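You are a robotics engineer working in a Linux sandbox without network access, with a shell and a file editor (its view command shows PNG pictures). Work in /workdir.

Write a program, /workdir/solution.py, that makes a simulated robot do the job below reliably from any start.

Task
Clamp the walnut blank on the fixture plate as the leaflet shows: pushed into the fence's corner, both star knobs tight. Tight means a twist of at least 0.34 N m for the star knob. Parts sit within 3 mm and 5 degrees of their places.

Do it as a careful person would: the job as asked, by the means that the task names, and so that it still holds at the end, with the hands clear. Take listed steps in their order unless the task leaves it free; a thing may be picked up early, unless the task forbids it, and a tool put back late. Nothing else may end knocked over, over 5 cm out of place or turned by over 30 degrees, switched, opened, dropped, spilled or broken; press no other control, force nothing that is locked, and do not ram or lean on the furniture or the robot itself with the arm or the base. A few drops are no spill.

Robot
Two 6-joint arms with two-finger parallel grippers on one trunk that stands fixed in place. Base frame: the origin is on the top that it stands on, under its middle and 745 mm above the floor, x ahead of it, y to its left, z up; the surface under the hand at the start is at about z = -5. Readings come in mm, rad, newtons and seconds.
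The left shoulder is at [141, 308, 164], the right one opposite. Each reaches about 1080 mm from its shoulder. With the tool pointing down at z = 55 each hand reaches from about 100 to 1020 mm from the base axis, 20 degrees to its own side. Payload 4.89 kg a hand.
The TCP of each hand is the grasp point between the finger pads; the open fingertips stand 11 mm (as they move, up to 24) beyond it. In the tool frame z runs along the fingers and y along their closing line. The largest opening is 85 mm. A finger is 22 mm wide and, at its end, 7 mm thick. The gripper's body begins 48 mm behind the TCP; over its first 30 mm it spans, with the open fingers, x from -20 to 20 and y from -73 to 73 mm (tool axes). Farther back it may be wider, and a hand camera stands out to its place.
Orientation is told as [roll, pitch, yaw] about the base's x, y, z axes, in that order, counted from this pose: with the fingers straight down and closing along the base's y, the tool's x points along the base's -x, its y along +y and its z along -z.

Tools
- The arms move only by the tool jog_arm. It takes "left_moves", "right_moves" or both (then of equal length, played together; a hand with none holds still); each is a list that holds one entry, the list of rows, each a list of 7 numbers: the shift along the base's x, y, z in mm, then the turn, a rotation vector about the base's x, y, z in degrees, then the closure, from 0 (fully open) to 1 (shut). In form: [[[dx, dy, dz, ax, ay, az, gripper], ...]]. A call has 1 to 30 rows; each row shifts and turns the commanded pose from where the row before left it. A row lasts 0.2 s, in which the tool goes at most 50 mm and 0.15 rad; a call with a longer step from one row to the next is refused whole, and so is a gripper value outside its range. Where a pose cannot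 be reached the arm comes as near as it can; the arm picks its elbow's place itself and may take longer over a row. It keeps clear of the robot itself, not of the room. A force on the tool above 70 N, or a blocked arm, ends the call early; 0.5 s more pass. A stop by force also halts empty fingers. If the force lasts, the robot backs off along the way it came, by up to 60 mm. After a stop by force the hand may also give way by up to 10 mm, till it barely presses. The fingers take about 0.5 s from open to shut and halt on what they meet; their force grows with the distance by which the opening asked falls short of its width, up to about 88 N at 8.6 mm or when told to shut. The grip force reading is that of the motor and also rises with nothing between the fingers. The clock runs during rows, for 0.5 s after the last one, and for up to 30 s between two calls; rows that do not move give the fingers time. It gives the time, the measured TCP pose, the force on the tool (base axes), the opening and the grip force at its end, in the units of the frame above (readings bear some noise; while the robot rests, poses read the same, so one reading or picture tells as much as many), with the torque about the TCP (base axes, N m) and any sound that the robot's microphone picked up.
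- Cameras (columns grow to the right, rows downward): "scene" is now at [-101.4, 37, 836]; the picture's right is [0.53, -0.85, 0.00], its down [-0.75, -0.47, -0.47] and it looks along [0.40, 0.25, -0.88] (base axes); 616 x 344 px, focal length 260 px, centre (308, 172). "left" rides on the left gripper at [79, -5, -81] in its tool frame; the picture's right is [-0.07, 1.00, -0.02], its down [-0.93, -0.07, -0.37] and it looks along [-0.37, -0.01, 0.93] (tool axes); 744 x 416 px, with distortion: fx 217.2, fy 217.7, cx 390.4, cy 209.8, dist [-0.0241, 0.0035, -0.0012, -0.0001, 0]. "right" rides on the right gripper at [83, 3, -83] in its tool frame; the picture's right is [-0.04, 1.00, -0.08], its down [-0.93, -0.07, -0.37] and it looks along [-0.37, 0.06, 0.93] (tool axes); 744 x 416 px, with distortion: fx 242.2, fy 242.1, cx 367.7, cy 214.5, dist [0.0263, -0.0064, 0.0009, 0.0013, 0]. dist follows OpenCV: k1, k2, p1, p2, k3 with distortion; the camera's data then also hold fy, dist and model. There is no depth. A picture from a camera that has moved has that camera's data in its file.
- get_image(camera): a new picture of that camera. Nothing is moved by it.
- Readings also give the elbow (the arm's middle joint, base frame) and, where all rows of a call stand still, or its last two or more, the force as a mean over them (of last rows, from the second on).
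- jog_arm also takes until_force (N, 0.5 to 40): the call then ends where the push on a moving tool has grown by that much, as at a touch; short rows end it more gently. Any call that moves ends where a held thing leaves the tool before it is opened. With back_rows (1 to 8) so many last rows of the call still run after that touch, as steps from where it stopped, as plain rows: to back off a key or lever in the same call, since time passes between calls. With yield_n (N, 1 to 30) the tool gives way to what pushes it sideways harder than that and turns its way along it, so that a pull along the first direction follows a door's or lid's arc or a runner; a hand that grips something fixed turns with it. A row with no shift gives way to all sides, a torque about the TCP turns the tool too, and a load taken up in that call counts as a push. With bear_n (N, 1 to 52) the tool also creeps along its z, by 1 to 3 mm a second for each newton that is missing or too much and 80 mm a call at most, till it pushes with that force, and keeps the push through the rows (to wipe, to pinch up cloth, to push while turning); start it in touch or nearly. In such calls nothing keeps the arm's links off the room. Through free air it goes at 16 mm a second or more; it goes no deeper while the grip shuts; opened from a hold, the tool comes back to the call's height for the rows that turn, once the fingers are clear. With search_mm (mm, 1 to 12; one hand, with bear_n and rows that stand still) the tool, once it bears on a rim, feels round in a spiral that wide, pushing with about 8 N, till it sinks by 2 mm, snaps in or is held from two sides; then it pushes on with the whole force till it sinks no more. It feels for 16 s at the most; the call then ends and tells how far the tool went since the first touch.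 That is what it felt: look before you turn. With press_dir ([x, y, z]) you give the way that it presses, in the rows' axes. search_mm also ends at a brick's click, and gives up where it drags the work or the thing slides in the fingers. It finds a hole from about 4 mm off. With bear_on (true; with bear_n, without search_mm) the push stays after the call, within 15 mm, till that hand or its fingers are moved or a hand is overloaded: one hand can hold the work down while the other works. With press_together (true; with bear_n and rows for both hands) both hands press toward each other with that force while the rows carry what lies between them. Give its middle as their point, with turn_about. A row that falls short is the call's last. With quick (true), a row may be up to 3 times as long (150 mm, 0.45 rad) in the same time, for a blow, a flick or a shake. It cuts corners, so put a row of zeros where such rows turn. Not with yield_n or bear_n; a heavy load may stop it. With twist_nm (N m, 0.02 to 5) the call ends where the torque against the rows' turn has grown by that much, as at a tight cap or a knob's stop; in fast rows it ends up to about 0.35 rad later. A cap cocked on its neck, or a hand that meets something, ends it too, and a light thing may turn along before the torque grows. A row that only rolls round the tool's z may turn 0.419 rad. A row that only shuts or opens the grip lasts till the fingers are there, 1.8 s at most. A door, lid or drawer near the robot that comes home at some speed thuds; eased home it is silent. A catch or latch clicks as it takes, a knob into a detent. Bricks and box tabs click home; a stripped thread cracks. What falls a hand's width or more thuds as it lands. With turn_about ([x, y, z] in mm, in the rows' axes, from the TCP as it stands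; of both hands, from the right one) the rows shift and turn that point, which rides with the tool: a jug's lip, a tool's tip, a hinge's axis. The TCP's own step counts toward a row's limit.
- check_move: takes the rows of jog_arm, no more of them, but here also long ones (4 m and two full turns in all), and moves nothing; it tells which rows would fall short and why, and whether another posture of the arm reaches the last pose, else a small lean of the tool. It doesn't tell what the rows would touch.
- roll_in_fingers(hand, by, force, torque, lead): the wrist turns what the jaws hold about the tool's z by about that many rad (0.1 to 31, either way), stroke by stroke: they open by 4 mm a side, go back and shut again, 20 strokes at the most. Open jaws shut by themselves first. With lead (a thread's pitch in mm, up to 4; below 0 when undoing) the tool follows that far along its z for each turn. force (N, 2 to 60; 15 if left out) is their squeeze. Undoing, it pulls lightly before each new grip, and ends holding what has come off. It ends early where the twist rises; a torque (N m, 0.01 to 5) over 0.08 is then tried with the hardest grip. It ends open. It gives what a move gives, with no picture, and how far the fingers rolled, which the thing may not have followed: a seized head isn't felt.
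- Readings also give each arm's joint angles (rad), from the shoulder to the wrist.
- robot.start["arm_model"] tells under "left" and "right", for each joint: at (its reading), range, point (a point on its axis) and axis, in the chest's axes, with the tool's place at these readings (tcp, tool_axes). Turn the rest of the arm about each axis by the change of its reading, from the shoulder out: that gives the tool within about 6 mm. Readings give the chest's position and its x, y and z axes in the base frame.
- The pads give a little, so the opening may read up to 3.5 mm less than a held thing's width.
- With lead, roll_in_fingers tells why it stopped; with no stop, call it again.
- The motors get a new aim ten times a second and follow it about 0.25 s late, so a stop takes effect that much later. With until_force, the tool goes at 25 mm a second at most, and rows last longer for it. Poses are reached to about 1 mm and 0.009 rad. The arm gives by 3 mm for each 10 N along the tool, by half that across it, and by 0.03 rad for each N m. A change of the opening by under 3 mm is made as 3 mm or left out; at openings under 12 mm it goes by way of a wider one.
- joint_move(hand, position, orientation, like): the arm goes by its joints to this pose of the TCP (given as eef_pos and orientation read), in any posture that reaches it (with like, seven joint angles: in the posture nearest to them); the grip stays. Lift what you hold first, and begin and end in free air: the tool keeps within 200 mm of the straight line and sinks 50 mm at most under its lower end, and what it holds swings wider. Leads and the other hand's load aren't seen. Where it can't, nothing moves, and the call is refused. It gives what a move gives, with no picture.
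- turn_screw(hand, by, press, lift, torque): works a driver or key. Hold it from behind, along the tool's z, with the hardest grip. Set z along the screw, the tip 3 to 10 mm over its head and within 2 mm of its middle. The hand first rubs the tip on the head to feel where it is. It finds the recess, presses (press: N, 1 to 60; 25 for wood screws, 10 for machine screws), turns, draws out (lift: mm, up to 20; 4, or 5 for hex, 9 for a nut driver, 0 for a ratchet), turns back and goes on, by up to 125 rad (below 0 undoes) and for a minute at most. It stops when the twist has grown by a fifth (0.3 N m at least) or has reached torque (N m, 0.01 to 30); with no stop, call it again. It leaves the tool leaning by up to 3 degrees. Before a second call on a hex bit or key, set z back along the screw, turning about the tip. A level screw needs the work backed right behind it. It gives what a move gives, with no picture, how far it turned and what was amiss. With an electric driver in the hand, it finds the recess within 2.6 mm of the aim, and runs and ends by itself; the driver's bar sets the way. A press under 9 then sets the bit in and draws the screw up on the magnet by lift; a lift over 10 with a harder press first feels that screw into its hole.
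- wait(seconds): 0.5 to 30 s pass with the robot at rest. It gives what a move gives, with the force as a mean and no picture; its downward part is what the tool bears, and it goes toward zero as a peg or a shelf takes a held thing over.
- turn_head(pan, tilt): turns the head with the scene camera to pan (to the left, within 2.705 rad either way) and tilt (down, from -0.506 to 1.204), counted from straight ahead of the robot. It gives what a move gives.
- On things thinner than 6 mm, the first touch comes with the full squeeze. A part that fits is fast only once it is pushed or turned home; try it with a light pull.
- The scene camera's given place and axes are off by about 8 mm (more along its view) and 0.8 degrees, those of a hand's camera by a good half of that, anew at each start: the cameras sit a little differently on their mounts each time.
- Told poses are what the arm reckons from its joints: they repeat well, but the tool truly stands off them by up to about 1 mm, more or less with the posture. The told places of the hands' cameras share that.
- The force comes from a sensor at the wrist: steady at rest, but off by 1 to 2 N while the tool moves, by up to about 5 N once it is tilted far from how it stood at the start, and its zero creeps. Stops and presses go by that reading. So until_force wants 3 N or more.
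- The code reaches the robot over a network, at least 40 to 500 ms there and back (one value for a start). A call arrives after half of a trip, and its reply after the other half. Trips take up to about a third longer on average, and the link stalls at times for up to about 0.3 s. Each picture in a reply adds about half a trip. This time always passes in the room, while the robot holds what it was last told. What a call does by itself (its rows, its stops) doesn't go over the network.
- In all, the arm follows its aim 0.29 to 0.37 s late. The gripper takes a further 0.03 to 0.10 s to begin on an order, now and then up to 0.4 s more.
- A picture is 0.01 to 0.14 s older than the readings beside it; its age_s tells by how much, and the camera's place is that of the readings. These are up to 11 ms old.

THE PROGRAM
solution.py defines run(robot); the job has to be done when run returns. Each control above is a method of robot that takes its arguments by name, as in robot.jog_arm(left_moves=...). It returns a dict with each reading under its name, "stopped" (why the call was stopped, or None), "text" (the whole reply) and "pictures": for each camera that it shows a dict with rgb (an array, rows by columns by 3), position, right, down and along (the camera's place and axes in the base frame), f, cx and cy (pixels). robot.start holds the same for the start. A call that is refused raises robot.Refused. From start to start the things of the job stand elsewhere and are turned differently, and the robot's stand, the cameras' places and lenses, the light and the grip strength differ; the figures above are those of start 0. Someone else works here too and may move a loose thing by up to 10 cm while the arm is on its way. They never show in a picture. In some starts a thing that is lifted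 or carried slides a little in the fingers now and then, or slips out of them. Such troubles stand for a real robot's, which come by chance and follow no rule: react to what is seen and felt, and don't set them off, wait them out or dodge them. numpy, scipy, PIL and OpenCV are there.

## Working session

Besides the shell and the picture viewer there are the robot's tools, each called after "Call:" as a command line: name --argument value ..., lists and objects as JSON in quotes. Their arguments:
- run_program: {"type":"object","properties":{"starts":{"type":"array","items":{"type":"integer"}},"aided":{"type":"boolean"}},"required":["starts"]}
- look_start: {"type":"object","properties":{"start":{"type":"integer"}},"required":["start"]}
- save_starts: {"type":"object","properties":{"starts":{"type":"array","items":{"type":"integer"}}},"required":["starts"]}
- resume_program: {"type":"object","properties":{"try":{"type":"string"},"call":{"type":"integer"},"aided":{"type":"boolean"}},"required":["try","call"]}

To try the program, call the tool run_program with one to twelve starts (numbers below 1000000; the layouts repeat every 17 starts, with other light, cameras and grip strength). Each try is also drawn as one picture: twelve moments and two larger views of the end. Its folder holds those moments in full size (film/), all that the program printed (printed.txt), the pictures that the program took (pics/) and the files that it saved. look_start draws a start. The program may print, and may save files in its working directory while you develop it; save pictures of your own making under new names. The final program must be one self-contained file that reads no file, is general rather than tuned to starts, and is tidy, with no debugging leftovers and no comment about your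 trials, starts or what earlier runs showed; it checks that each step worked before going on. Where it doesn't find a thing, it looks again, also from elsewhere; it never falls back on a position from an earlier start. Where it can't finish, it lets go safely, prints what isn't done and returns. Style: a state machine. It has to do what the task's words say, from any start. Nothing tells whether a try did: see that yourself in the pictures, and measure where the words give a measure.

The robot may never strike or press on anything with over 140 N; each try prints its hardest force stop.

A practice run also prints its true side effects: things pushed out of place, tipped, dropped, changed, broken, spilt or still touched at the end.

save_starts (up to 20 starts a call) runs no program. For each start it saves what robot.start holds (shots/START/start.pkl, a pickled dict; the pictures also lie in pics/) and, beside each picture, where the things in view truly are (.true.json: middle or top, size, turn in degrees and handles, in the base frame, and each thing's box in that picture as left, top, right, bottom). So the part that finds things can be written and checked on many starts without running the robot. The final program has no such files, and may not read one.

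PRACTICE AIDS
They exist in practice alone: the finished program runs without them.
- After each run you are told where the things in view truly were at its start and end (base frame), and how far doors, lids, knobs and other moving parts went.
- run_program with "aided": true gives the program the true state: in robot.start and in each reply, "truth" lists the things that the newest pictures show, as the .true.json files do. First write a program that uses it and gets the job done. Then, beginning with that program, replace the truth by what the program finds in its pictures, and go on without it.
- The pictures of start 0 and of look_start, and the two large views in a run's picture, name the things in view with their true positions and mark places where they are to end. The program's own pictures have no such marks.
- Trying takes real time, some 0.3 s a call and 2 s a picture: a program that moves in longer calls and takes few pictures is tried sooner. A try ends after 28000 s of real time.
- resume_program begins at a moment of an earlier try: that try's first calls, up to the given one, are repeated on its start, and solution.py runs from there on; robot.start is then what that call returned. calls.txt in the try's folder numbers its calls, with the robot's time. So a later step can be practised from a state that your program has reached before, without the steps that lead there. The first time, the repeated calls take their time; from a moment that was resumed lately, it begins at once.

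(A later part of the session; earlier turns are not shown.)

```bash
cd /workdir && cat src/h_job.py | sed -n 330,600p; cat src/e_bench.py
```

```text
        trace("lower", way_between(goal, arm.tool) * (1, 1, 1, 57, 57, 57), arm.force)
        if arm.tool[2, 3] > deep_enough and step is not BLANK_STEP:
            arm.follow([arm.aim] * 3, search_mm=min(2 + self.misses, 5), bear_n=8)
            arm.feel(Z * min(bottom - arm.aim[2, 3], -1))
            trace("SEARCHED", way_between(goal, arm.tool) * (1, 1, 1, 57, 57, 57), arm.force)
        self.check_grip()
        if arm.tool[2, 3] > deep_enough:
            raise Setback(f"the {step.name} doesn't go home")
        return {"blank": State.PUSH_HOME, "knob": State.START_THREAD}.get(step.kind, State.RELEASE)

    def slide_into_corner(self):
        """Slide the held blank against both legs of the fence. Tells whether it met them."""
        along_x, along_y, _ = self.bench.plate[:3, :3].T
        pushes = (7 * along_x, 6), (9 * along_y, 6), (8 * along_y, 14), (4 * along_x, 6)
        touches = [self.arm.feel(shift, force, step=0.7) for shift, force in pushes]
        trace("slide", touches, self.arm.force)
        return all(touches[2:])

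    def push_home(self):
        if not (self.slide_into_corner() or self.slide_into_corner()):
            raise Setback("the blank doesn't meet the fence")
        return State.RELEASE

    def start_thread(self):
        """Turn the knob on until a light pull shows that its thread has caught."""
        arm, axis = self.arm, self.grasp.target[:3, 3]
        sweep = max(len(Planner(self.bench, self.grasp.part).sweep(arm, arm.tool, axis)), 1) * STROKE_UNIT
        axis = (arm.tool @ self.held)[:3, 3]
        arm.follow([shifted(arm.aim, -1.5 * Z)])
        arm.screw(axis, -sweep, twist_nm=SNUG_TWIST)
        self.check_grip()
        start = arm.tool
        caught = arm.feel(10 * Z, force=4, step=0.7) or arm.tool[2, 3] < start[2, 3] + 2
        trace("pull", caught, round(sweep / DEG), arm.tool[2, 3] - self.goal[2, 3], arm.force)
        if not caught:
            if sweep > 3 * STROKE_UNIT:
                raise Setback(f"the thread of the {self.step.name} doesn't catch")
            arm.follow([start], step=2)
        return State.RELEASE

    def release(self):
        self.grasp.part.frame = self.arm.tool @ self.held
        self.let_go()
        return State.CHECK

    def measure_seated(self, step, part, views):
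        """Where these views show a part that should be at its seat: its pose, its distance from the seat, support."""
        bench = self.bench
        seat, shift = step.seat(bench), self.plate_shift(views[0]) if len(views) == 1 else np.eye(4)
        starts = [seat]
        if step.kind == "knob":
            starts = [pose((*seat[:2, 3], part.frame[2, 3]), turn(Z * yaw * DEG)) for yaw in range(0, 72, 12)]
        spread = [2, 2, 0, 0, 0, 0 if step.kind in ROUND else 0.08]
        frame, support = max((self.fit_part(views, part, part.shape_on_plate, shift @ start, spread)
                              for start in starts), key=itemgetter(1))
        frame = inverse(shift) @ frame
        trace("check", round(support, 2), (frame - seat)[:2, 3] @ bench.plate[:2, :2], step.name)
        return frame, length((frame - seat)[:2, 3]), support

    def accept(self, views, least):
        """Count the step as done, if these views show its part at its seat."""
        step, part = self.step, self.grasp.part
        frame, distance, support = self.measure_seated(step, part, views)
        if support < least or distance > 2.5:
            return False
        part.frame = frame if step.kind == "knob" else step.seat(self.bench)
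        self.bench.fitted[self.to_fit.pop(0)] = part
        if step.kind == "knob":
            self.to_run_down.append(step)
        self.progress()
        return True

    def progress(self):
        self.setbacks = self.slips = 0
        self.lost_at, self.bench.bumps, self.bench.leeway = None, [], 0.0

    def check(self):
        """See that the part sits in its place, and that the blank has stayed in its corner."""
        views, blank = [self.arm.look()], self.bench.fitted.get(BLANK_STEP)
        if not self.accept(views, 0.38):
            return State.RECHECK
        if blank and not self.to_tighten:
            frame, distance, support = self.measure_seated(BLANK_STEP, blank, views)
            if support > 0.45 and distance > 2:
                blank.frame = frame
                return State.RETAKE_BLANK
        return State.CHOOSE

    def recheck(self):
        views = self.scout.close_views(self.lost_at)
        if not (views and self.accept(views, 0.5)):
            raise Setback(f"the {self.step.name} isn't seen in its place")
        return State.CHOOSE

    def retake_blank(self):
        blank = self.bench.fitted[BLANK_STEP]
        grasp = Planner(self.bench, blank, PLAYS[-1]).grasp(self.usable_arms(), equal_poses(blank))
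        if not grasp:
            raise Setback("there is no room to push the blank back into its corner")
        self.grasp = grasp
        self.go_over(grasp.source @ grasp.hold)
        self.reach_down()
        self.arm.set_opening(grasp.width - LIGHT_SQUEEZE)
        self.slide_into_corner()
        blank.frame = BLANK_STEP.seat(self.bench)
        self.let_go()
        return State.CHOOSE

    # ------------------------------------------------------------ the knobs

    def take_knob(self, step, firmly):
        """Bring the open fingers around a knob on its stud. Returns how far the hand can turn it in one stroke."""
        knob = self.bench.fitted[step]
        planner = Planner(self.bench, knob)
        for _ in range(3):
            grasp = planner.turning(self.usable_arms(), firmly)
            if not grasp:
                raise Setback(f"there is no room to turn the {step.name}")
            self.grasp = grasp
            tool = self.go_over(grasp.source @ grasp.hold, True)[-1]
            frame, _, support = self.measure_seated(step, knob, [self.arm.look()])
            angle = wrap(heading(frame) - heading(knob.frame), 72 * DEG) if support > 0.4 else 0.0
            knob.frame, grasp.source = knob.frame @ spin(angle), grasp.source @ spin(angle)
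            trace("turning", self.arm.side, round(angle / DEG), round(math.acos(min(1, -grasp.hold[2, 2])) / DEG))
            if abs(angle) < 6 * DEG:
                break
        self.reach_down()
        self.bench.bumps.pop()
        return len(planner.sweep(self.arm, tool, knob.frame[:3, 3])) * STROKE_UNIT

    def turn_knob(self, knob, angle, **options):
        """Turn the gripped knob. Tells why the turn ended early, if it did."""
        before, axis = self.arm.tool, knob.frame[:3, 3]
        reason = self.arm.screw(axis, angle, **options)
        turned = wrap(heading(self.arm.tool @ inverse(before)) - angle / 2) + angle / 2
        knob.frame = along_thread(knob.frame, axis, turned)
        return reason

    def run_down(self):
        """Turn a knob, stroke by stroke, until it sits snug on its washer."""
        step = self.to_run_down[0]
        sweep, knob = self.take_knob(step, False), self.bench.fitted[step]
        grasp, arm = self.grasp, self.arm
        while knob.frame[2, 3] > step.seat(self.bench)[2, 3] - 3.5:
            idle, start = arm.force, knob.frame
            arm.set_opening(grasp.width - LIGHT_SQUEEZE)
            reason = self.turn_knob(knob, -sweep, twist_nm=SNUG_TWIST)
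            trace("stroke", reason and reason[-25:], round(arm.gap - grasp.width, 2), arm.force - idle, arm.torque, round(knob.frame[2, 3] - step.seat(self.bench)[2, 3], 1))
            knob.frame = shifted(knob.frame, np.clip(0.15 * (arm.force - idle), -0.7, 0.7) * (1, 1, 0))
            if reason and "torque" in reason:
                self.let_go()
                self.to_tighten.insert(0, self.to_run_down.pop(0))
                return State.CHOOSE
            if reason:
                raise Setback(f"the {step.name} stopped turning: {reason}")
            arm.set_opening(grasp.opening)
            grasp.source = shifted(grasp.source, (knob.frame - start)[:3, 3])
            arm.move([grasp.source @ spin(angle) @ grasp.hold for angle in np.linspace(-sweep, 0, 36)])
        knob.frame = shifted(knob.frame, 6 * Z)
        raise Setback(f"the {step.name} doesn't come down on its washer")

    def tighten(self):
        """Turn a snug knob on in small steps until the wrist feels the twist. Pads that slip are squeezed harder."""
        step = self.to_tighten[0]
        sweep, knob = self.take_knob(step, True), self.bench.fitted[step]
        squeeze, enough = TIGHTENINGS[min(self.slips, len(TIGHTENINGS) - 1)]
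        arm, twists = self.arm, []

        def twist():
            return arm.torque[2] + np.cross(arm.tool[:3, 3] - knob.frame[:3, 3], arm.force)[2] / 1000

        idle = twist()
        arm.set_opening(self.grasp.width - squeeze)
        while len(twists) < 5 or np.median(twists[-5:]) < enough:
            if len(twists) >= 10 and np.median(twists[-5:]) < np.median(twists[-10:-5]) + 0.03:
                trace("TWISTS", round(arm.gap - self.grasp.width, 2), round(idle, 2), *np.round(twists, 2))
                if np.median(twists) < SNUG_TWIST / 2:
                    self.to_run_down.append(self.to_tighten.pop(0))
                    raise Setback(f"the {step.name} still turns freely")
                self.slips += 1
                raise Setback(f"the pads slip on the {step.name}")
            if len(twists) * 3 * DEG >= sweep or self.turn_knob(knob, -3 * DEG):
                raise Setback(f"the {step.name} needs a new grip")
            twists.append(twist() - idle)
            if twists[-1] > np.median(twists[-5:]) + 0.7 and self.setbacks < 3:
                raise Setback(f"the {step.name} stops too suddenly to be sure that it is tight")
        trace("TWISTS", round(arm.gap - self.grasp.width, 2), round(idle, 2), *np.round(twists, 2))
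        print(f"The {step.name} is tight at {np.median(twists[-5:]):.2f} N m.")
        self.to_tighten.pop(0)
        self.progress()
        self.let_go()
        return State.CHOOSE

    # ------------------------------------------------------------ ending, and getting over a setback

    def inspect(self):
        """Look over the finished work and tell of any part that is seen off its seat."""
        views = self.scout.close_views(self.bench.plate[:3, 3] + 20 * Z, 2, (160, 240))
        for step, part in self.bench.fitted.items() if views else ():
            _, distance, support = self.measure_seated(step, part, views)
            if support > 0.5 and distance > 3 and step.kind != "washer":
                print(f"Not done: the {step.name} sits {distance:.0f} mm off its place.")
        return State.PARK

    def recover_load(self):
        """Try again with the held part; after several misses, stand it on the table or put it back where it lay."""
        grasp, arm = self.grasp, self.arm
        self.check_grip()
        if self.setbacks > PATIENCE + 2:
            arm.feel(Z * (self.bench.table - arm.aim[2, 3]), force=4)
            self.let_go()
            return State.PARK
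        arm.rise()
        if self.aside:
            self.bench.bumps.append((arm.side, self.goal))
            grasp.target = grasp.source
        elif self.misses >= 3 or self.setbacks >= PATIENCE:
            standing = self.spare_poses(grasp.part, np.eye(3))
            _, target = Planner(self.bench, grasp.part).setting_down(arm, grasp.hold, standing, False)
            grasp.target, self.aside = grasp.source if target is None else target, True
        return State.SET_ASIDE if self.aside else State.CARRY

    def recover(self):
        """Bring the hand back up to the deck, and decide how to go on."""
        if self.held is not None:
            return self.recover_load()
        if self.grasp:
            self.let_go()
        if self.setbacks >= PATIENCE:
            return State.PARK
        if not self.scout.ready_arms:
            return State.FIND_PLATE
        if self.misses and self.lost_at is not None:
            self.misses, part = 0, self.grasp.part
            part.frame = self.grasp.target
            if not self.aside and length((part.middle - self.lost_at)[:2]) < 15:
                return State.RECHECK
        return State.CHOOSE

    def park(self):
        for arm in self.arms:
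            arm.rise()
        if self.bench.plate is not None:
            work = np.array([[*self.bench.plate[:3, 3], 170]])
            for arm in self.arms:
                if room_between(arm.balls()[HAND], work) < 0:
                    arm.make_way(work, work)
        return State.DONE


def run(robot):
    Job(robot).run()

# ---------------------------------------------------------------- what is known about the bench

KIT = {"blank": 1, "fence": 1, "knob": 2, "arm": 2, "post": 2, "pin": 2, "washer": 2}
OUTLINE_YAWS = {"blank": range(0, 180, 3), "knob": range(0, 72, 9), "washer": [0]}
WORK_AREA = box((-370, 420), (-560, 505), (0, 0))  # In the plate's frame. The arms keep off its far and left borders.
WELL_SUPPORTED = 0.55


class Part:
    """A part at a pose, with the share of its outline that the pictures support."""

    def __init__(self, kind, shape, frame, support=1.0):
        self.kind, self.shape, self.frame, self.support = kind, shape, frame, support

    @property
    def middle(self):
        return carry(self.frame, self.shape.middle)

    @property
    def core(self):
        """Points well inside the part, as balls."""
        pieces = [piece for _, piece in self.shape.placed(self.frame)]
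        points = np.vstack([np.linspace(piece.mean(axis=0), piece, 5)[k] for piece in pieces for k in (1, 2)])
        return np.pad(carry(self.frame, points), ((0, 0), (0, 1)))

    @property
    def upright(self):
        return self.frame[2, 2] > 0.97

    @property
    def righted(self):
        """The rotation of the best rest into which one grasp can bring the part."""
        return np.eye(3) if self.frame[2, 2] > 0.6 else turn(Y * (-80 if self.kind == "knob" else 90) * DEG)

    @property
    def shape_on_plate(self):
        """The blank's tint is no help beside the fence."""
        return self.shape.untinted() if self.kind == "blank" else self.shape

    @property
    def merit(self):
        return self.support - 0.12 * (not self.upright)


class Bench:
    """The plate, the parts and the things around them.

    A travelling hand keeps above `deck`, and all links keep off the solids in `tall`.
    `fitted` holds the part of each step that is done, and `bumps` the poses that an arm lately failed to reach.
    `leeway` is how much of the margins around the robot's links is waived for now, for a part that is hard to get at.
    """

    def __init__(self):
        self.plate = self.scale = self.table = self.shapes = self.deck = self.tall = None
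        self.leaflet = None
        self.views, self.stands, self.loose, self.bumps = [], [], [], []
        self.fitted = {}
        self.leeway = 0.0

    def keep_within(self, balls):
        """Until the plate is found, the arms stay high and no farther out than these balls."""
        far, left, _ = (balls[:, :3] + balls[:, 3:]).max(axis=0) + 20
        wide = (-2000, 2000)
        self.deck = 290.0
        self.tall = Solids([(np.eye(4), box((far, 2000), wide, wide)), (np.eye(4), box(wide, (left, 2000), wide))])

    def set_plate(self, plate, scale):
        self.plate, self.scale = plate, scale
        self.table = plate[2, 3] - PLATE_SIZE[2] * scale
        self.shapes = {kind: shape.scaled(scale) for kind, shape in SHAPES.items()}
        self.deck = self.table + 95 * scale
        self.tall = Solids(self.tall_pieces())

    def tall_pieces(self):
        """The borders of the work area, the leaflet, and a slope where leaflets may stand unseen."""
        foot = shifted(self.plate, Z * (self.table - self.plate[2, 3]))
        (far, left, _), wide = WORK_AREA.max(axis=0), (-2000, 2000)
        unseen = (-2000, 340 if self.leaflet is None else -480)
        pieces = [(foot, box((far, 2000), wide, wide)), (foot, box(wide, (left, 2000), wide)),
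                  (foot @ pose((180, 0, 0), turn(Y * 30 * DEG)), box((0, 200), unseen, (0, 335)))]
        if self.leaflet is not None:
            front, _, ridge, _ = self.leaflet.shape.corners
            for base in (front * (1, 0, 1), front * (-1, 0, 1)):
                rise = ridge * (1, 0, 1) - base
                sheet = box((-3, 3), (-ridge[1] - 2, ridge[1] + 2), (-8, length(rise) + 3))
                pieces.append((self.leaflet.frame @ pose(base, turn(turn_between(Z, rise))), sheet))
        return pieces

    def tops(self):
        """The boxes on which a part may rest."""
        plate = box((-0.5, 0.5), (-0.5, 0.5), (-1, 0)) * PLATE_SIZE * self.scale
        broad = self.stands + [part for part in self.fitted.values() if part.kind in ("fence", "blank")]
        return [(self.plate, plate)] + [piece for part in broad for piece in part.shape.placed(part.frame)]

    def solids(self, without=()):
        studs = [(self.plate, lathe([(3.9, 0), (3.9, STUD_HEIGHT)], *stud) * self.scale) for stud in STUDS]
        parts = [part for part in (*self.stands, *self.loose, *self.fitted.values()) if part not in without]
        return Solids(self.tall_pieces() + self.tops()[:1] + studs
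                      + [piece for part in parts for piece in part.shape.placed(part.frame)])

    def height_at(self, point):
        heights = [self.table]
        for frame, piece in self.tops():
            local = carry(inverse(frame), point)
            if np.all((piece.min(axis=0) < local)[:2] & (local < piece.max(axis=0))[:2]):
                heights.append(carry(frame, (*local[:2], piece[:, 2].max()))[2])
        return max(heights)

    def shortfall(self, balls, spot):
        """How far these balls have to be raised to stay above the table or the plate at a spot."""
        return max(0.0, min(self.height_at(spot), self.plate[2, 3]) + 0.8 - lowest(balls))

    def areas(self, around=None, within=math.inf):
        """Grids of points on the table and on the tops."""
        table = pose((*self.plate[:2, 3], self.table), turn(Z * heading(self.plate)))
        for frame, piece in [(table, WORK_AREA)] + self.tops():
            centre = np.zeros(3) if around is None else carry(inverse(frame), around)
            low = np.maximum(piece.min(axis=0) - 14, centre - within)
            high = np.minimum(piece.max(axis=0) + 14, centre + within)
            if np.all((high - low)[:2] > 30):
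                yield carry(frame, level_grid(*(np.arange(low[i], high[i], 2.0) for i in (0, 1)), piece[:, 2].max()))

    def best_views(self, views, point, solids, most=4):
        showing = [view for view in views if view.shows(point) and not solids.hide(point[None], view.eye[:3, 3])[0]]
        return sorted(showing, key=lambda view: view.remoteness(point))[:most]

    def confirm(self, kind, shape, frames, views, least=WELL_SUPPORTED, may_lean=False):
        """The parts that the views support at or near these rough poses and that fill free room, best first."""
        tried, parts, solids = [], [], self.solids()
        for frame in frames:
            part = Part(kind, shape, frame)
            if any(length(part.middle - old.middle) < 6 and apart(frame, old.frame)[1] < 0.2 for old in tried):
                continue
            tried.append(part)
            showing = self.best_views(views, part.middle, solids)
            if showing:
                parts.append(Part(kind, shape, *fit_pose(showing, shape, frame, ON_ITS_SUPPORT, (4, 3, 2), solids)))
        parts.sort(key=attrgetter("merit"), reverse=True)
        if may_lean:
            for frame, support in [fit_leaning(views, shape, part.frame, solids) for part in parts[:3]]:
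                sunk = max(0.0, self.table - carry(frame, shape.corners)[:, 2].min())
                parts.append(Part(kind, shape, shifted(frame, sunk * Z), support - 0.1 - sunk / 30))
        found, width = [], max(0.9 * np.sort(np.ptp(shape.corners, axis=0))[1], 18)
        for part in sorted(parts, key=attrgetter("merit"), reverse=True):
            if (part.merit > least and solids.room(part.core).min() > 0
                    and all(length(part.middle - other.middle) > width for other in found)):
                found.append(part)
        return found

    def search(self, kind, views, around=None, within=math.inf, **options):
        """The parts of a kind that the views show, other than those already known, best first."""
        shape, frames = self.shapes[kind], []
        if kind in OUTLINE_YAWS:
            rotations = [turn(Z * yaw * DEG) for yaw in OUTLINE_YAWS[kind]]
            for area in self.areas(around, within + shape.radius):
                frames += outline_guesses(views, shape, area, rotations)
        if any(shape.tint):
            rough = [guess for view in views for guess in guesses(view, kind, shape, self.height_at)]
            frames += [frame for _, frame in sorted(rough, key=itemgetter(0), reverse=True)[:60]]
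        if around is not None:
            frames = [frame for frame in frames if length(carry(frame, shape.middle) - around) < within]
        return self.confirm(kind, shape, frames, views, **options)

    def clutter(self, centre):
        """Balls that stand for whatever makes the table look other than bare around a point, in all views of it."""
        steps = np.arange(-130, 131, 4.0)
        grid = level_grid(centre[0] + steps, centre[1] + steps, self.table)
        bare, seen_at_all = np.zeros(grid.shape[:2], bool), np.zeros(grid.shape[:2], bool)
        for view in self.best_views(self.views, centre + 60 * Z, self.tall):
            logs, seen = view.resample(grid)
            if seen.any():
                change = logs - np.median(logs[seen], axis=0)
                bare |= seen & (np.ptp(change, axis=2) < 0.22) & (np.abs(change.mean(axis=2)) < 0.7)
                seen_at_all |= seen
        return grid[seen_at_all & ~bare]

    def spare_spot(self, part, shoulders):
        """A free spot of the table a little way from the part, or None."""
        places, solids = next(self.areas(part.middle, 400))[::15, ::15].reshape(-1, 3), self.solids(without=[part])
        places = places[(places[:, 0] > 180) & (cdist(places[:, :2], np.array(shoulders)[:, :2]).min(axis=1) > 250)]
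        for spot in sorted(places, key=lambda spot: abs(length(spot - part.middle) - 50)):
            if (solids.room(np.array([[*spot, part.shape.radius]])).min() > 20
                    and not np.any(cdist(self.clutter(spot), spot[None]) < part.shape.radius + 20)):
                return spot
        return None

    def find_stands(self):
        """The rack and the block, which are screwed down square to the plate."""
        self.stands = []
        for kind, shape in (("rack", RACK), ("block", BLOCK.scaled(self.scale))):
            frames = outline_guesses(self.views, shape, next(self.areas()), [np.eye(3)])
            self.stands += self.confirm(kind, shape, frames, self.views, least=0.42)[:1]

    def find_leaflet(self):
        """Fit the leaflet's place and size, starting from several places behind the plate."""
        def attempt(aside):
            frame = self.plate @ pose((305, aside, self.table - self.plate[2, 3]))
            sheet = carry(frame, LEAFLET.corners)
            rim = np.linspace(sheet, np.roll(sheet, 1, axis=0), 9)
            views = sorted(self.views, key=lambda view: -view.shows(rim).sum())[:5]
            frame, scale, support = fit_pose_and_scale(views, LEAFLET, frame, 1.06, [20, 30, 0, 0, 0, 0.1, 0.08],
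                                                       (25, 18, 12, 6, 3, 2))
            return Part("leaflet", LEAFLET.scaled(scale), frame, support)

        leaflet = max(map(attempt, range(-100, 101, 40)), key=attrgetter("support"))
        if leaflet.support > 0.35:
            self.leaflet = leaflet
            self.tall = Solids(self.tall_pieces())
```

View /workdir/runs/045_start6814/film.png

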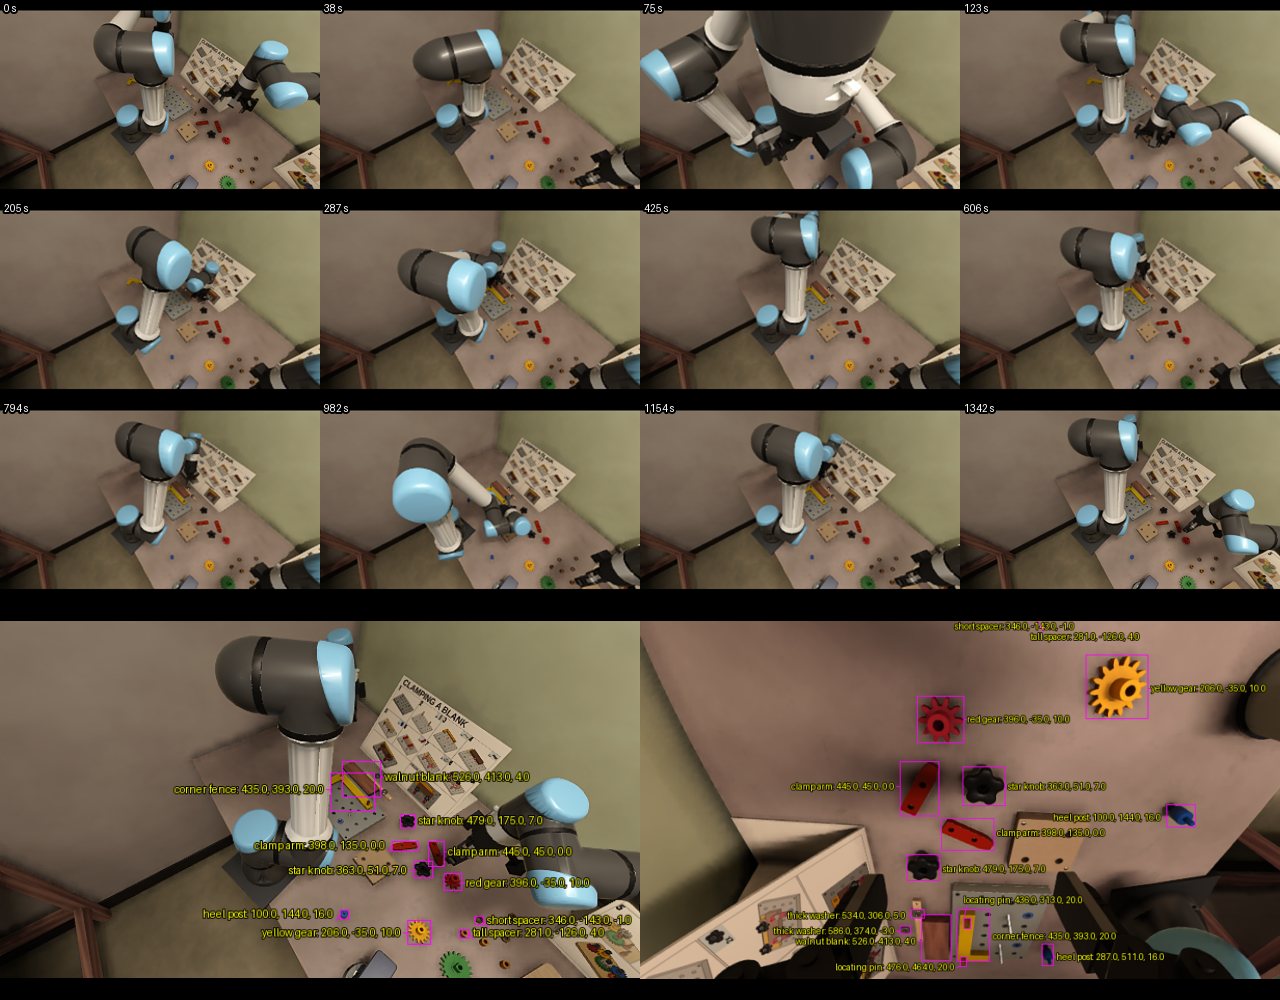

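```bash
cd /workdir && cat src/b_shapes.py && grep -n "class Solids" -A42 src/*.py | cut -d- -f3- && cat tmp/why2.py && cat tmp/drops.py && cat build final
```

```text
# ---------------------------------------------------------------- shapes

# A tint weighs the logs of red, green and blue so that their sum is higher inside an outline than outside.
RED, BLUE, YELLOW, BROWN = (1.0, -0.8, -0.4), (-0.7, -0.4, 1.1), (0.6, 0.5, -1.1), (1.1, -0.4, -0.75)
BLACK, DARK, BRIGHT, ANY_TINT = (-0.8, -0.45, 0.35), (-0.33, -0.33, -0.33), (0.33, 0.33, 0.33), (0.0, 0.0, 0.0)


class Shape:
    """A union of convex pieces, with rims: circles that show as an edge from the side where they run anticlockwise."""

    def __init__(self, pieces, tint=ANY_TINT, rims=()):
        groups = list(pieces) + [rim for rim, _ in rims]
        self.corners = np.vstack(groups).astype(float)
        indices = np.split(np.arange(len(self.corners)), np.cumsum([len(group) for group in groups])[:-1])
        self.pieces = indices[:len(pieces)]
        self.rims = [(index, rim_tint) for index, (_, rim_tint) in zip(indices[len(pieces):], rims)]
        self.tint = tint

    def scaled(self, scale):
        other = copy.copy(self)
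        other.corners = self.corners * scale
        return other

    def untinted(self):
        other = copy.copy(self)
        other.tint = ANY_TINT
        return other

    @property
    def middle(self):
        return (self.corners.min(axis=0) + self.corners.max(axis=0)) / 2

    @property
    def radius(self):
        return float(np.linalg.norm(self.corners - self.middle, axis=1).max())

    def resting(self, rotation, spot):
        """The pose in which the shape, turned so, has its middle above the spot and rests at the spot's height."""
        x, y, _ = rotation @ self.middle
        return pose(np.subtract(spot, (x, y, (self.corners @ rotation[2]).min())), rotation)

    def placed(self, frame):
        return [(frame, self.corners[piece]) for piece in self.pieces]


class Solids:
    """Boxes and upright cylinders, each the bound of a convex piece in that piece's frame."""

    def __init__(self, framed_pieces):
        lows, highs = (np.array([bound(piece, axis=0) for _, piece in framed_pieces]) for bound in (np.min, np.max))
        self.axes = np.hstack([frame[:3, :3] for frame, _ in framed_pieces])
        self.middles = (lows + highs) / 2 + [frame[:3, 3] @ frame[:3, :3] for frame, _ in framed_pieces]
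        halves = (highs - lows) / 2
        self.radii = halves[:, :2].min(axis=1) * [len(piece) >= 24 for _, piece in framed_pieces]
        self.halves = halves - np.outer(self.radii, (1, 1, 0))

    def room(self, balls):
        """How far the balls keep from each solid."""
        beyond = np.abs((balls[:, :3] @ self.axes).reshape(len(balls), -1, 3) - self.middles) - self.halves
        beyond = np.maximum(beyond, 0)
        aside = np.maximum(np.sqrt(beyond[..., 0] ** 2 + beyond[..., 1] ** 2) - self.radii, 0)
        return (np.sqrt(aside ** 2 + beyond[..., 2] ** 2) - balls[:, 3:]).min(axis=0)

    def hide(self, points, eye):
        """Which points lie in a solid or behind one, seen from the eye."""
        local = (points @ self.axes).reshape(-1, *self.middles.shape) - self.middles
        heading_for = (eye @ self.axes).reshape(-1, 3) - self.middles - local + 1e-9
        halves = self.halves + np.outer(self.radii, (1, 1, 0)) - 0.8
        crossings = (-halves - local) / heading_for, (halves - local) / heading_for
        enter, leave = np.minimum(*crossings).max(axis=2), np.maximum(*crossings).min(axis=2)
        return (np.maximum(enter, 0) < np.minimum(leave, 1)).any(axis=1)


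# The kit at a hole pitch of 40. The plate's frame lies in the middle of its top, with x toward the fence.
PLATE_SIZE, HOLE_DEPTH, STUD_HEIGHT, THREAD_PITCH = np.array([180.0, 260.0, 20.0]), 14.6, 41.1, 1.25
HOLES = list(itertools.product(range(-60, 61, 40), range(-100, 101, 40)))
PIN_HOLES, STUDS, POST_HOLES = [(60, 100), (60, -60)], [(-20, 60), (-20, -60)], [(-60, 60), (-60, -60)]
PLAIN_HOLES = [hole for hole in HOLES if hole not in PIN_HOLES + STUDS + POST_HOLES]
PLATE_MARKS = Shape([], rims=[(circle(6.1, 0, *hole), DARK) for hole in PLAIN_HOLES]
                    + [(circle(11, 0, *hole), YELLOW) for hole in PIN_HOLES]
                    + [(circle(11, 0, *hole), BLUE) for hole in POST_HOLES])
PLATE_RINGS = Shape([circle(12.5, 0, *hole) for hole in PIN_HOLES + POST_HOLES])
LEAFLET = Shape([np.array([(-91.6, -199.5, 6), (-91.6, 199.5, 6), (51.6, 199.5, 252), (51.6, -199.5, 252)])], BRIGHT)
RACK = Shape([box((-8, 8), (-75, 75), (0, 8))])
BLOCK = Shape([box((-52.5, 52.5), (-52.5, 52.5), (0, 19))],
              rims=[(circle(6.3, 19, x, y), DARK) for x in (-28, 28) for y in (-28, 28)])


def bore(radius, height, x=0.0, y=0.0):
    """The two rims of a hole through a flat part."""
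    return [(circle(radius, height, x, y), ANY_TINT), (circle(radius, 0, x, y)[::-1], ANY_TINT)]


def star(radius, x=0.0, y=0.0, count=24):
    return lathe([(radius - 1.6, 12.8), (radius, 14.6), (radius, 23.2), (radius - 1.4, 24.7)], x, y, count)


CLAMP_ARM_OUTLINE = [(-41.7, -11.9), (26.4, -11.9), (41.7, -6.7), (41.7, 6.7), (26.4, 11.9), (-41.7, 11.9)]
SHAPES = {
    "pin": Shape([lathe([(4.65, 0), (5.8, 1.15), (5.8, 40.85), (4.65, 42)])], YELLOW),
    "fence": Shape([box((-14, 176), (-14, 14), (0, 12)), box((-14, 14), (-57.8, 0), (0, 12))], YELLOW,
                   bore(6.1, 12) + bore(6.1, 12, 160)),
    "blank": Shape([box((-85, 85), (-28, 28), (0, 18))], BROWN),
    "post": Shape([lathe([(4.6, 0), (5.6, 1), (5.6, 14)]), lathe([(10.75, 13.4), (10.75, 31)]),
                   lathe([(3.8, 30), (3.8, 42.8), (2.8, 43.8)])], BLUE),
    "arm": Shape([prism(CLAMP_ARM_OUTLINE, 0, 10)], RED, bore(4.4, 10, 10) + bore(4.4, 10, -30)),
    "washer": Shape([lathe([(12, 0), (12, 5)])], ANY_TINT, bore(4.45, 5)),
    "knob": Shape([lathe([(8.7, 0), (11, 14)]), star(20)]
                  + [star(9.05, x, y, 12) for x, y, _ in circle(17.9, 0, count=5)],
                  BLACK, [(circle(7.6, 24.8), DARK)])}

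# The ways that a part can rest, as a turn in degrees, each with the yaws to try against the long way of its patch.
EITHER_WAY = (-8, 0, 8, 172, 180, 188)
RESTS = {"pin": {(0, 0, 0): [0], (0, 90, 0): [0]},
         "fence": {(0, 0, 0): EITHER_WAY},
         "blank": {(0, 0, 0): (-4, 0, 4), (90, 0, 0): (-4, 0, 4)},
         "post": {(0, 0, 0): [0], (0, 90, 0): (0, 180)},
         "arm": {(0, 0, 0): (0, 180), (90, 0, 0): (0, 180)},
         "washer": {(0, 0, 0): [0]},
         "knob": {(0, 0, 0): range(0, 72, 18), (0, -42, 0): range(0, 360, 45),
                  (0, -90, 0): range(90, 450, 20), (0, 180, 0): range(0, 72, 18)}}


def along_thread(frame, axis, angle):
    """The pose after a turn on an upright thread through a point."""
    return shifted(spin(angle, axis) @ frame, Z * THREAD_PITCH * angle / (2 * math.pi))


def finger_tip(gap):
    """How far the fingertips stand beyond the TCP at this gap."""
    return math.sqrt(57.5 ** 2 - (gap / 2 - 5.6) ** 2) - 33


def pad_pieces(gap):
    tip = finger_tip(gap)
    return [box((-11, 11), (side * gap / 2, side * (gap / 2 + 7)), (tip - 37.5, tip)) for side in (1, -1)]


def hand_pieces(gap):
    """The gripper as convex pieces in the tool frame."""
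    tip, inner = finger_tip(gap), gap / 2
    knuckle_z = -68 - 0.23 * gap
    finger = [
        np.vstack([box((-7.5, 7.5), (inner + 5, inner + 13), (tip - 20, tip - 7)),
                   box((-8, 8), (inner + 2, inner + 15), (tip - 50, tip - 36))]),
        np.vstack([box((-14, 14), (inner + 1, inner + 14), (tip - 50, tip - 39)),
                   box((-20, 20), (0.6 * inner + 3, 0.6 * inner + 17), (0.6 * tip - 60, 0.6 * tip - 53)),
                   box((-20, 20), (7, 20), (-84, -76))]),
        np.vstack([box((-14, 14), (inner + 8, inner + 32), (tip - 56, tip - 45)),
                   box((-14, 14), (25, 62 + 0.1 * gap), (knuckle_z - 8, knuckle_z + 5))])]
    return (pad_pieces(gap) + [piece * (1, side, 1) for piece in finger for side in (1, -1)]
            + [lathe([(39, -150), (39, -85), (30, -64)], count=12)])


src/b_shapes.py:46:class Solids:
    """Boxes and upright cylinders, each the bound of a convex piece in that piece's frame."""

    def __init__(self, framed_pieces):
        lows, highs = (np.array([bound(piece, axis=0) for _, piece in framed_pieces]) for bound in (np.min, np.max))
        self.axes = np.hstack([frame[:3, :3] for frame, _ in framed_pieces])
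        self.middles = (lows + highs) / 2 + [frame[:3, 3] @ frame[:3, :3] for frame, _ in framed_pieces]
        halves = (highs - lows) / 2
        self.radii = halves[:, :2].min(axis=1) * [len(piece) >= 24 for _, piece in framed_pieces]
        self.halves = halves - np.outer(self.radii, (1, 1, 0))

    def room(self, balls):
        """How far the balls keep from each solid."""
        beyond = np.abs((balls[:, :3] @ self.axes).reshape(len(balls), -1, 3) - self.middles) - self.halves
        beyond = np.maximum(beyond, 0)
        aside = np.maximum(np.sqrt(beyond[..., 0] ** 2 + beyond[..., 1] ** 2) - self.radii, 0)
        return (np.sqrt(aside ** 2 + beyond[..., 2] ** 2) - balls[:, 3:]).min(axis=0)

    def hide(self, points, eye):
        """Which points lie in a solid or behind one, seen from the eye."""
        local = (points @ self.axes).reshape(-1, *self.middles.shape) - self.middles
        heading_for = (eye @ self.axes).reshape(-1, 3) - self.middles - local + 1e-9
        halves = self.halves + np.outer(self.radii, (1, 1, 0)) - 0.8
        crossings = (-halves - local) / heading_for, (halves - local) / heading_for
        enter, leave = np.minimum(*crossings).max(axis=2), np.maximum(*crossings).min(axis=2)
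        return (np.maximum(enter, 0) < np.minimum(leave, 1)).any(axis=1)


# The kit at a hole pitch of 40. The plate's frame lies in the middle of its top, with x toward the fence.
PLATE_SIZE, HOLE_DEPTH, STUD_HEIGHT, THREAD_PITCH = np.array([180.0, 260.0, 20.0]), 14.6, 41.1, 1.25
HOLES = list(itertools.product(range(-60, 61, 40), range(-100, 101, 40)))
PIN_HOLES, STUDS, POST_HOLES = [(60, 100), (60, -60)], [(-20, 60), (-20, -60)], [(-60, 60), (-60, -60)]
PLAIN_HOLES = [hole for hole in HOLES if hole not in PIN_HOLES + STUDS + POST_HOLES]
PLATE_MARKS = Shape([], rims=[(circle(6.1, 0, *hole), DARK) for hole in PLAIN_HOLES]
                    + [(circle(11, 0, *hole), YELLOW) for hole in PIN_HOLES]
                    + [(circle(11, 0, *hole), BLUE) for hole in POST_HOLES])
PLATE_RINGS = Shape([circle(12.5, 0, *hole) for hole in PIN_HOLES + POST_HOLES])
LEAFLET = Shape([np.array([(-91.6, -199.5, 6), (-91.6, 199.5, 6), (51.6, 199.5, 252), (51.6, -199.5, 252)])], BRIGHT)
RACK = Shape([box((-8, 8), (-75, 75), (0, 8))])
BLOCK = Shape([box((-52.5, 52.5), (-52.5, 52.5), (0, 19))],
              rims=[(circle(6.3, 19, x, y), DARK) for x in (-28, 28) for y in (-28, 28)])


import sys;A=sys.argv[1:];sys.argv=sys.argv[:1]
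from dev import *
exec(open('/workdir/tmp/plan.py').read().split("if __name__")[0])
b,arms=world(12)
for a in arms:a.find_havens()
p=[p for p in b.loose if p.kind=='washer'][0]
p.frame=pose((549,365,b.table))
print(b.plate[:3,3],heading(b.plate)/DEG,carry(inverse(b.plate),p.middle),carry(inverse(b.leaflet.frame),p.middle),b.leaflet.shape.corners,[ (s.kind,carry(inverse(b.plate),s.middle)) for s in b.stands])
b.leeway=15
for play in PLAYS:
  g=Planner(b,p,play).grasp(arms,STEPS[8].targets(b));print(g and g.cost)
for x in (553,555,540):
  p.frame=pose((x,365,b.table));g=Planner(b,p,2.5).grasp(arms,STEPS[8].targets(b));d=Planner(b,p).dragging(arms);print(x,g and g.cost,d and (d.cost,(d.target-d.source)[:3,3]))
for play in ():
  P=Planner(b,p,play)
  for a in arms:
    for pitch in sorted(PITCHES):
        res=[]
        for src in equal_poses(p):
            h=P.hold(src,P.grips[0],0,pitch*DEG)
            t=src@h
            r,balls=a.freedom(t,P.fingers)
            if balls is None:continue
            g=P.solids.room(balls[HAND]).min()
            res.append((round(min(r-6,g),1),round(r,1),round(g,1),round(heading(src)/DEG)))
        print(play,a.side,pitch,sorted(res)[-2:])


DROP_KINDS=('pin','fence','blank','post','arm','washer','knob')
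def run(robot):
    job=Job(robot);done=set();rng=np.random.default_rng(int(robot.start['pictures']['scene']['rgb'].sum()));plain=Arm.follow;count=[None]
    def follow(arm,tools,step=42.0,swing=0.14,**o):
        if len(arm.load) and job.to_fit and job.step not in done and not job.aside and job.step.kind in DROP_KINDS:
            if count[0] is None:count[0]=int(rng.choice([rng.integers(5,9),rng.integers(8,22)]))
            P=in_steps([arm.aim,*tools],step,swing)
            if o or count[0]<len(P):
                j=0 if o else min(count[0],27);P=P[:j+3];count[0]=None;done.add(job.step)
                k=arm.rows(P)
                for r in k[arm.side+'_moves'][0][j:]:r[6]=max(0,r[6]-18/85)
                arm.read(robot.jog_arm(**k));arm.aim=arm.tool;plain(arm,[arm.aim]*2)
                trace('NOTE test drop',arm.tool[:3,3])
                return 'test drop'
            count[0]-=len(P)
        return plain(arm,tools,step,swing,**o)
    Arm.follow=follow
    job.run()
#!/bin/bash
# ./build [extra]: development build with the trace hook
cd /workdir; cat src/*.py "$@" tmp/hook.py > solution.py; python3 -m py_compile solution.py
#!/usr/bin/env python3
"""final build: the source pieces without trace lines"""
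import glob,re,py_compile
text='\n\n\n'.join(open(f).read().strip('\n') for f in sorted(glob.glob('/workdir/src/*.py')))+'\n'
text=re.sub(r'(?m)^ +trace\(.*\)\n','',text)
assert 'trace' not in text
open('/workdir/solution.py','w').write(text);py_compile.compile('/workdir/solution.py',doraise=True)
for n,l in enumerate(text.split('\n'),1):
    if len(l)>120:print(n,len(l),l.strip())
print(text.count('\n'),'lines')
```

```bash
cd /workdir && cat tmp/callmap.py | head -30; wc -l runs/045_start6814/calls.txt; grep -n "bear_n" runs/045_start6814/calls.txt | cut -c1-160; cat src/g_scout.py | sed -n 75,140p
```

```text
import glob,os,sys
r,a,b=sys.argv[1],int(sys.argv[2]),int(sys.argv[3])
calls=[l.split() for l in open(f'runs/{r}/calls.txt')]
g=[c[0] for c in calls if c[-1]=='get_image']
p=sorted((os.path.basename(f)[:-4] for f in glob.glob(f'runs/{r}/pics/*.png')),key=lambda s:int(s.split('_')[0]))[3:]
m=dict(zip(g,p));t=0;o=[]
for c in calls:
    if a<=int(c[0])<=b:o.append('%s:%s'%(c[0],'<'+m[c[0]]+'>' if c[0] in m else c[3][0]+('%.1f'%(float(c[1])-t) if c[3][0]=='j' else '')))
    t=float(c[1])
print(' '.join(o))
706 runs/045_start6814/calls.txt
        features = [(tool[:3] * (120, 60, 250, 1) * [[1], [1], [1.5]]).ravel() for tool in tools]
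        highest = int(np.argmax([tool[2, 3] for tool in tools]))
        first, *rest = (tools[index] for index in most_unlike(features, 12, highest))
        leading = not arm.partner.mount.calibrated
        spread = [15, 15, 15, 0.002, 0.002, 0.05, 0.05] if leading else [0.5, 0.5, 0.5, 0.001, 0.001, 0.001, 0]
        contours, plate, scale = [], bench.plate, bench.scale
        for view in self.look_from(arm, [first, *sorted(rest[:6], key=arm.winding), *rest[6:]]):
            contour = sight_plate(view, *(not contours and find_plate(view) or (plate, scale)))
            if contour:
                contours.append(contour)
                arm.mount.error, plate, scale = calibrate(contours, bench.plate, bench.scale, spread)
            if len(contours) == 7:
                break
        arm.mount.calibrated = len(contours) >= 4
        trace("calibrated", arm.side, len(tools), len(contours), way_between(np.eye(4), arm.mount.error) * (1, 1, 1, 57, 57, 57), plate[:3, 3], round(scale, 4))
        if leading and arm.mount.calibrated:
            bench.set_plate(plate, scale)

    def table_points(self):
        points = next(self.bench.areas())[10::20, 10::20].reshape(-1, 3)
        return points[~self.bench.tall.hide(points + Z, self.bench.plate[:3, 3] + 1e4 * Z)]

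    def survey(self):
        """Look over the table and list what stands on it."""
        bench, points = self.bench, self.table_points()
        need = np.prod([1 - 0.8 * view.shows(points) * (np.linalg.norm(points - view.eye[:3, 3], axis=1) < 380)
                        for view in bench.views], axis=0)
        bench.find_leaflet()
        list(itertools.islice(self.scan(self.ready_arms, points, need, (200, 300), 12), 7))
        bench.find_leaflet()
        bench.loose = []
        bench.find_stands()
        for kind, count in KIT.items():
            bench.loose += bench.search(kind, bench.views)[:count]
        trace("survey", len(bench.views), bench.leaflet and round(bench.leaflet.support, 2), *("%s %.2f" % (p.kind, p.merit) for p in bench.stands + bench.loose))

    def examine(self, kind, point):
        """The part of this kind that close views show near a point, or None."""
        views = self.close_views(point)
        found = self.bench.search(kind, views, point, 60, least=0.58, may_lean=True) if len(views) > 1 else []
        trace("examine", kind, point, len(views), *("%s %.2f %.0f" % (p.middle, p.merit, math.acos(min(1, p.frame[2, 2])) / DEG) for p in found))
        return found[0] if found else None

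    def look_for(self, kind, around):
        """A part of this kind, found in new views that begin around a point; or None."""
        points, views, examined = self.table_points(), [], []
        need = 1 + 30 * np.exp(-np.linalg.norm((points - around)[:, :2], axis=1) / 90)
        for view in itertools.islice(self.scan(self.ready_arms, points, need, (170, 290), 2), 14):
            views.append(view)
            hints = [hint for hint in self.bench.search(kind, views, around, 90 * len(views), least=0.25)
                     if all(length(hint.middle - point) > 30 for point in examined)]
            trace("look_for", kind, len(views), *("%s %.2f" % (p.middle.round(), p.merit) for p in hints[:3]))
            if hints:
                examined.append(max(hints, key=lambda hint: hint.merit - length(hint.middle - around) / 1000).middle)
                part = self.examine(kind, examined[-1])
                if part:
                    return part
        return None
```

```bash
cd /workdir && cp -r src tmp/src_ctx8 && nproc && sed -n 1,60p tmp/plan.py && grep -n "^def circle" -A8 src/a_head.py && grep -n "^def unit" -A5 src/a_head.py
```

```text
2
from dev import *
class Fake:
    def __init__(s,n): s.start=pickle.load(open(f'shots/{n}/start.pkl','rb'))
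def world(s,jitter=0,rng=None):
    d=survey(s);b=Bench();b.set_plate(d['plate'],d['scale']);b.views=[v for v in d['V'] if v.hand=='left' and v.tag!='start']
    for t in d['T']:
        k=t['name'].split()[-1]
        if t['name']=='fixture leaflet':b.leaflet=Part('leaflet',LEAFLET.scaled(t['size'][0]/399),pose((*t['centre'][:2],b.table),turn(Z*(heading(b.plate)+wrap(t['yaw']*DEG-heading(b.plate),math.pi/2)))))
        if k in SHAPES:
            sh=b.shapes[k];c=[]
            for dy in(0,90,180,270):
                R=turn(Z*(t['yaw']+dy)*DEG)@turn(Y*(90*DEG if t['tilt']>45 else 0));f=sh.resting(R,(*t['centre'][:2],b.table+8*(k=='washer')))
                V=b.best_views(b.views,f[:3,3],b.tall,2);c.append(fit_pose(V,sh,f,[1,1,0,0,0,.05],(2,)) if V else (f,0))
            b.loose.append(Part(k,sh,max(c,key=itemgetter(1))[0]))
    b.tall=Solids(b.tall_pieces());dz=b.table-b.plate[2,3]
    b.stands=[Part('rack',RACK,b.plate@pose((155,0,dz))),Part('block',BLOCK.scaled(b.scale),b.plate@pose((-48,-233,dz)))]
    r=Fake(s);L,R=Arm(r,'left',b),Arm(r,'right',b);L.partner=R;R.partner=L;L.mount.calibrated=True
    return b,[L,R]
if __name__=='__main__':
  for s in list(map(int,sys.argv[1:])):
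    b,arms=world(s);out=[];t0=time.time()
    for st in STEPS:
        seat=Part(st.kind,b.shapes[st.kind],st.seat(b.plate,b.scale))
        T=equal_poses(seat) if st.kind!='knob' else [shifted(seat.frame,7*Z)@spin(a*DEG) for a in range(0,360,18)]
        G=[g for p in b.loose if p.kind==st.kind for g in [Planner(b,p).grasp(arms,T,st.kind=='knob')] if g]
        if G:
            g=min(G,key=attrgetter('cost'));b.loose.remove(g.part);g.arm.mount.calibrated=True
            out.append('%s %s%.0f/%d'%(st.kind[:2],g.arm.side[0].upper(),g.cost,round(math.acos(-g.hold[2,2])/DEG)))
        else:out.append(st.kind+' NONE')
        b.fitted.append(seat)
    print(s,'%.0fs'%(time.time()-t0),' | '.join(out),flush=True)
104:def circle(radius, z, x=0.0, y=0.0, count=24):
105-    angles = np.arange(count) * 2 * math.pi / count
106-    return np.column_stack([x + radius * np.cos(angles), y + radius * np.sin(angles), np.full(count, z)])
107-
108-
109-def lathe(profile, x=0.0, y=0.0, count=24):
110-    return np.vstack([circle(radius, z, x, y, count) for radius, z in profile])
111-
112-
100:def unit(vector):
101-    return vector / np.maximum(np.linalg.norm(vector, axis=-1, keepdims=True), 1e-9)
102-
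103-
104-def circle(radius, z, x=0.0, y=0.0, count=24):
105-    angles = np.arange(count) * 2 * math.pi / count
```

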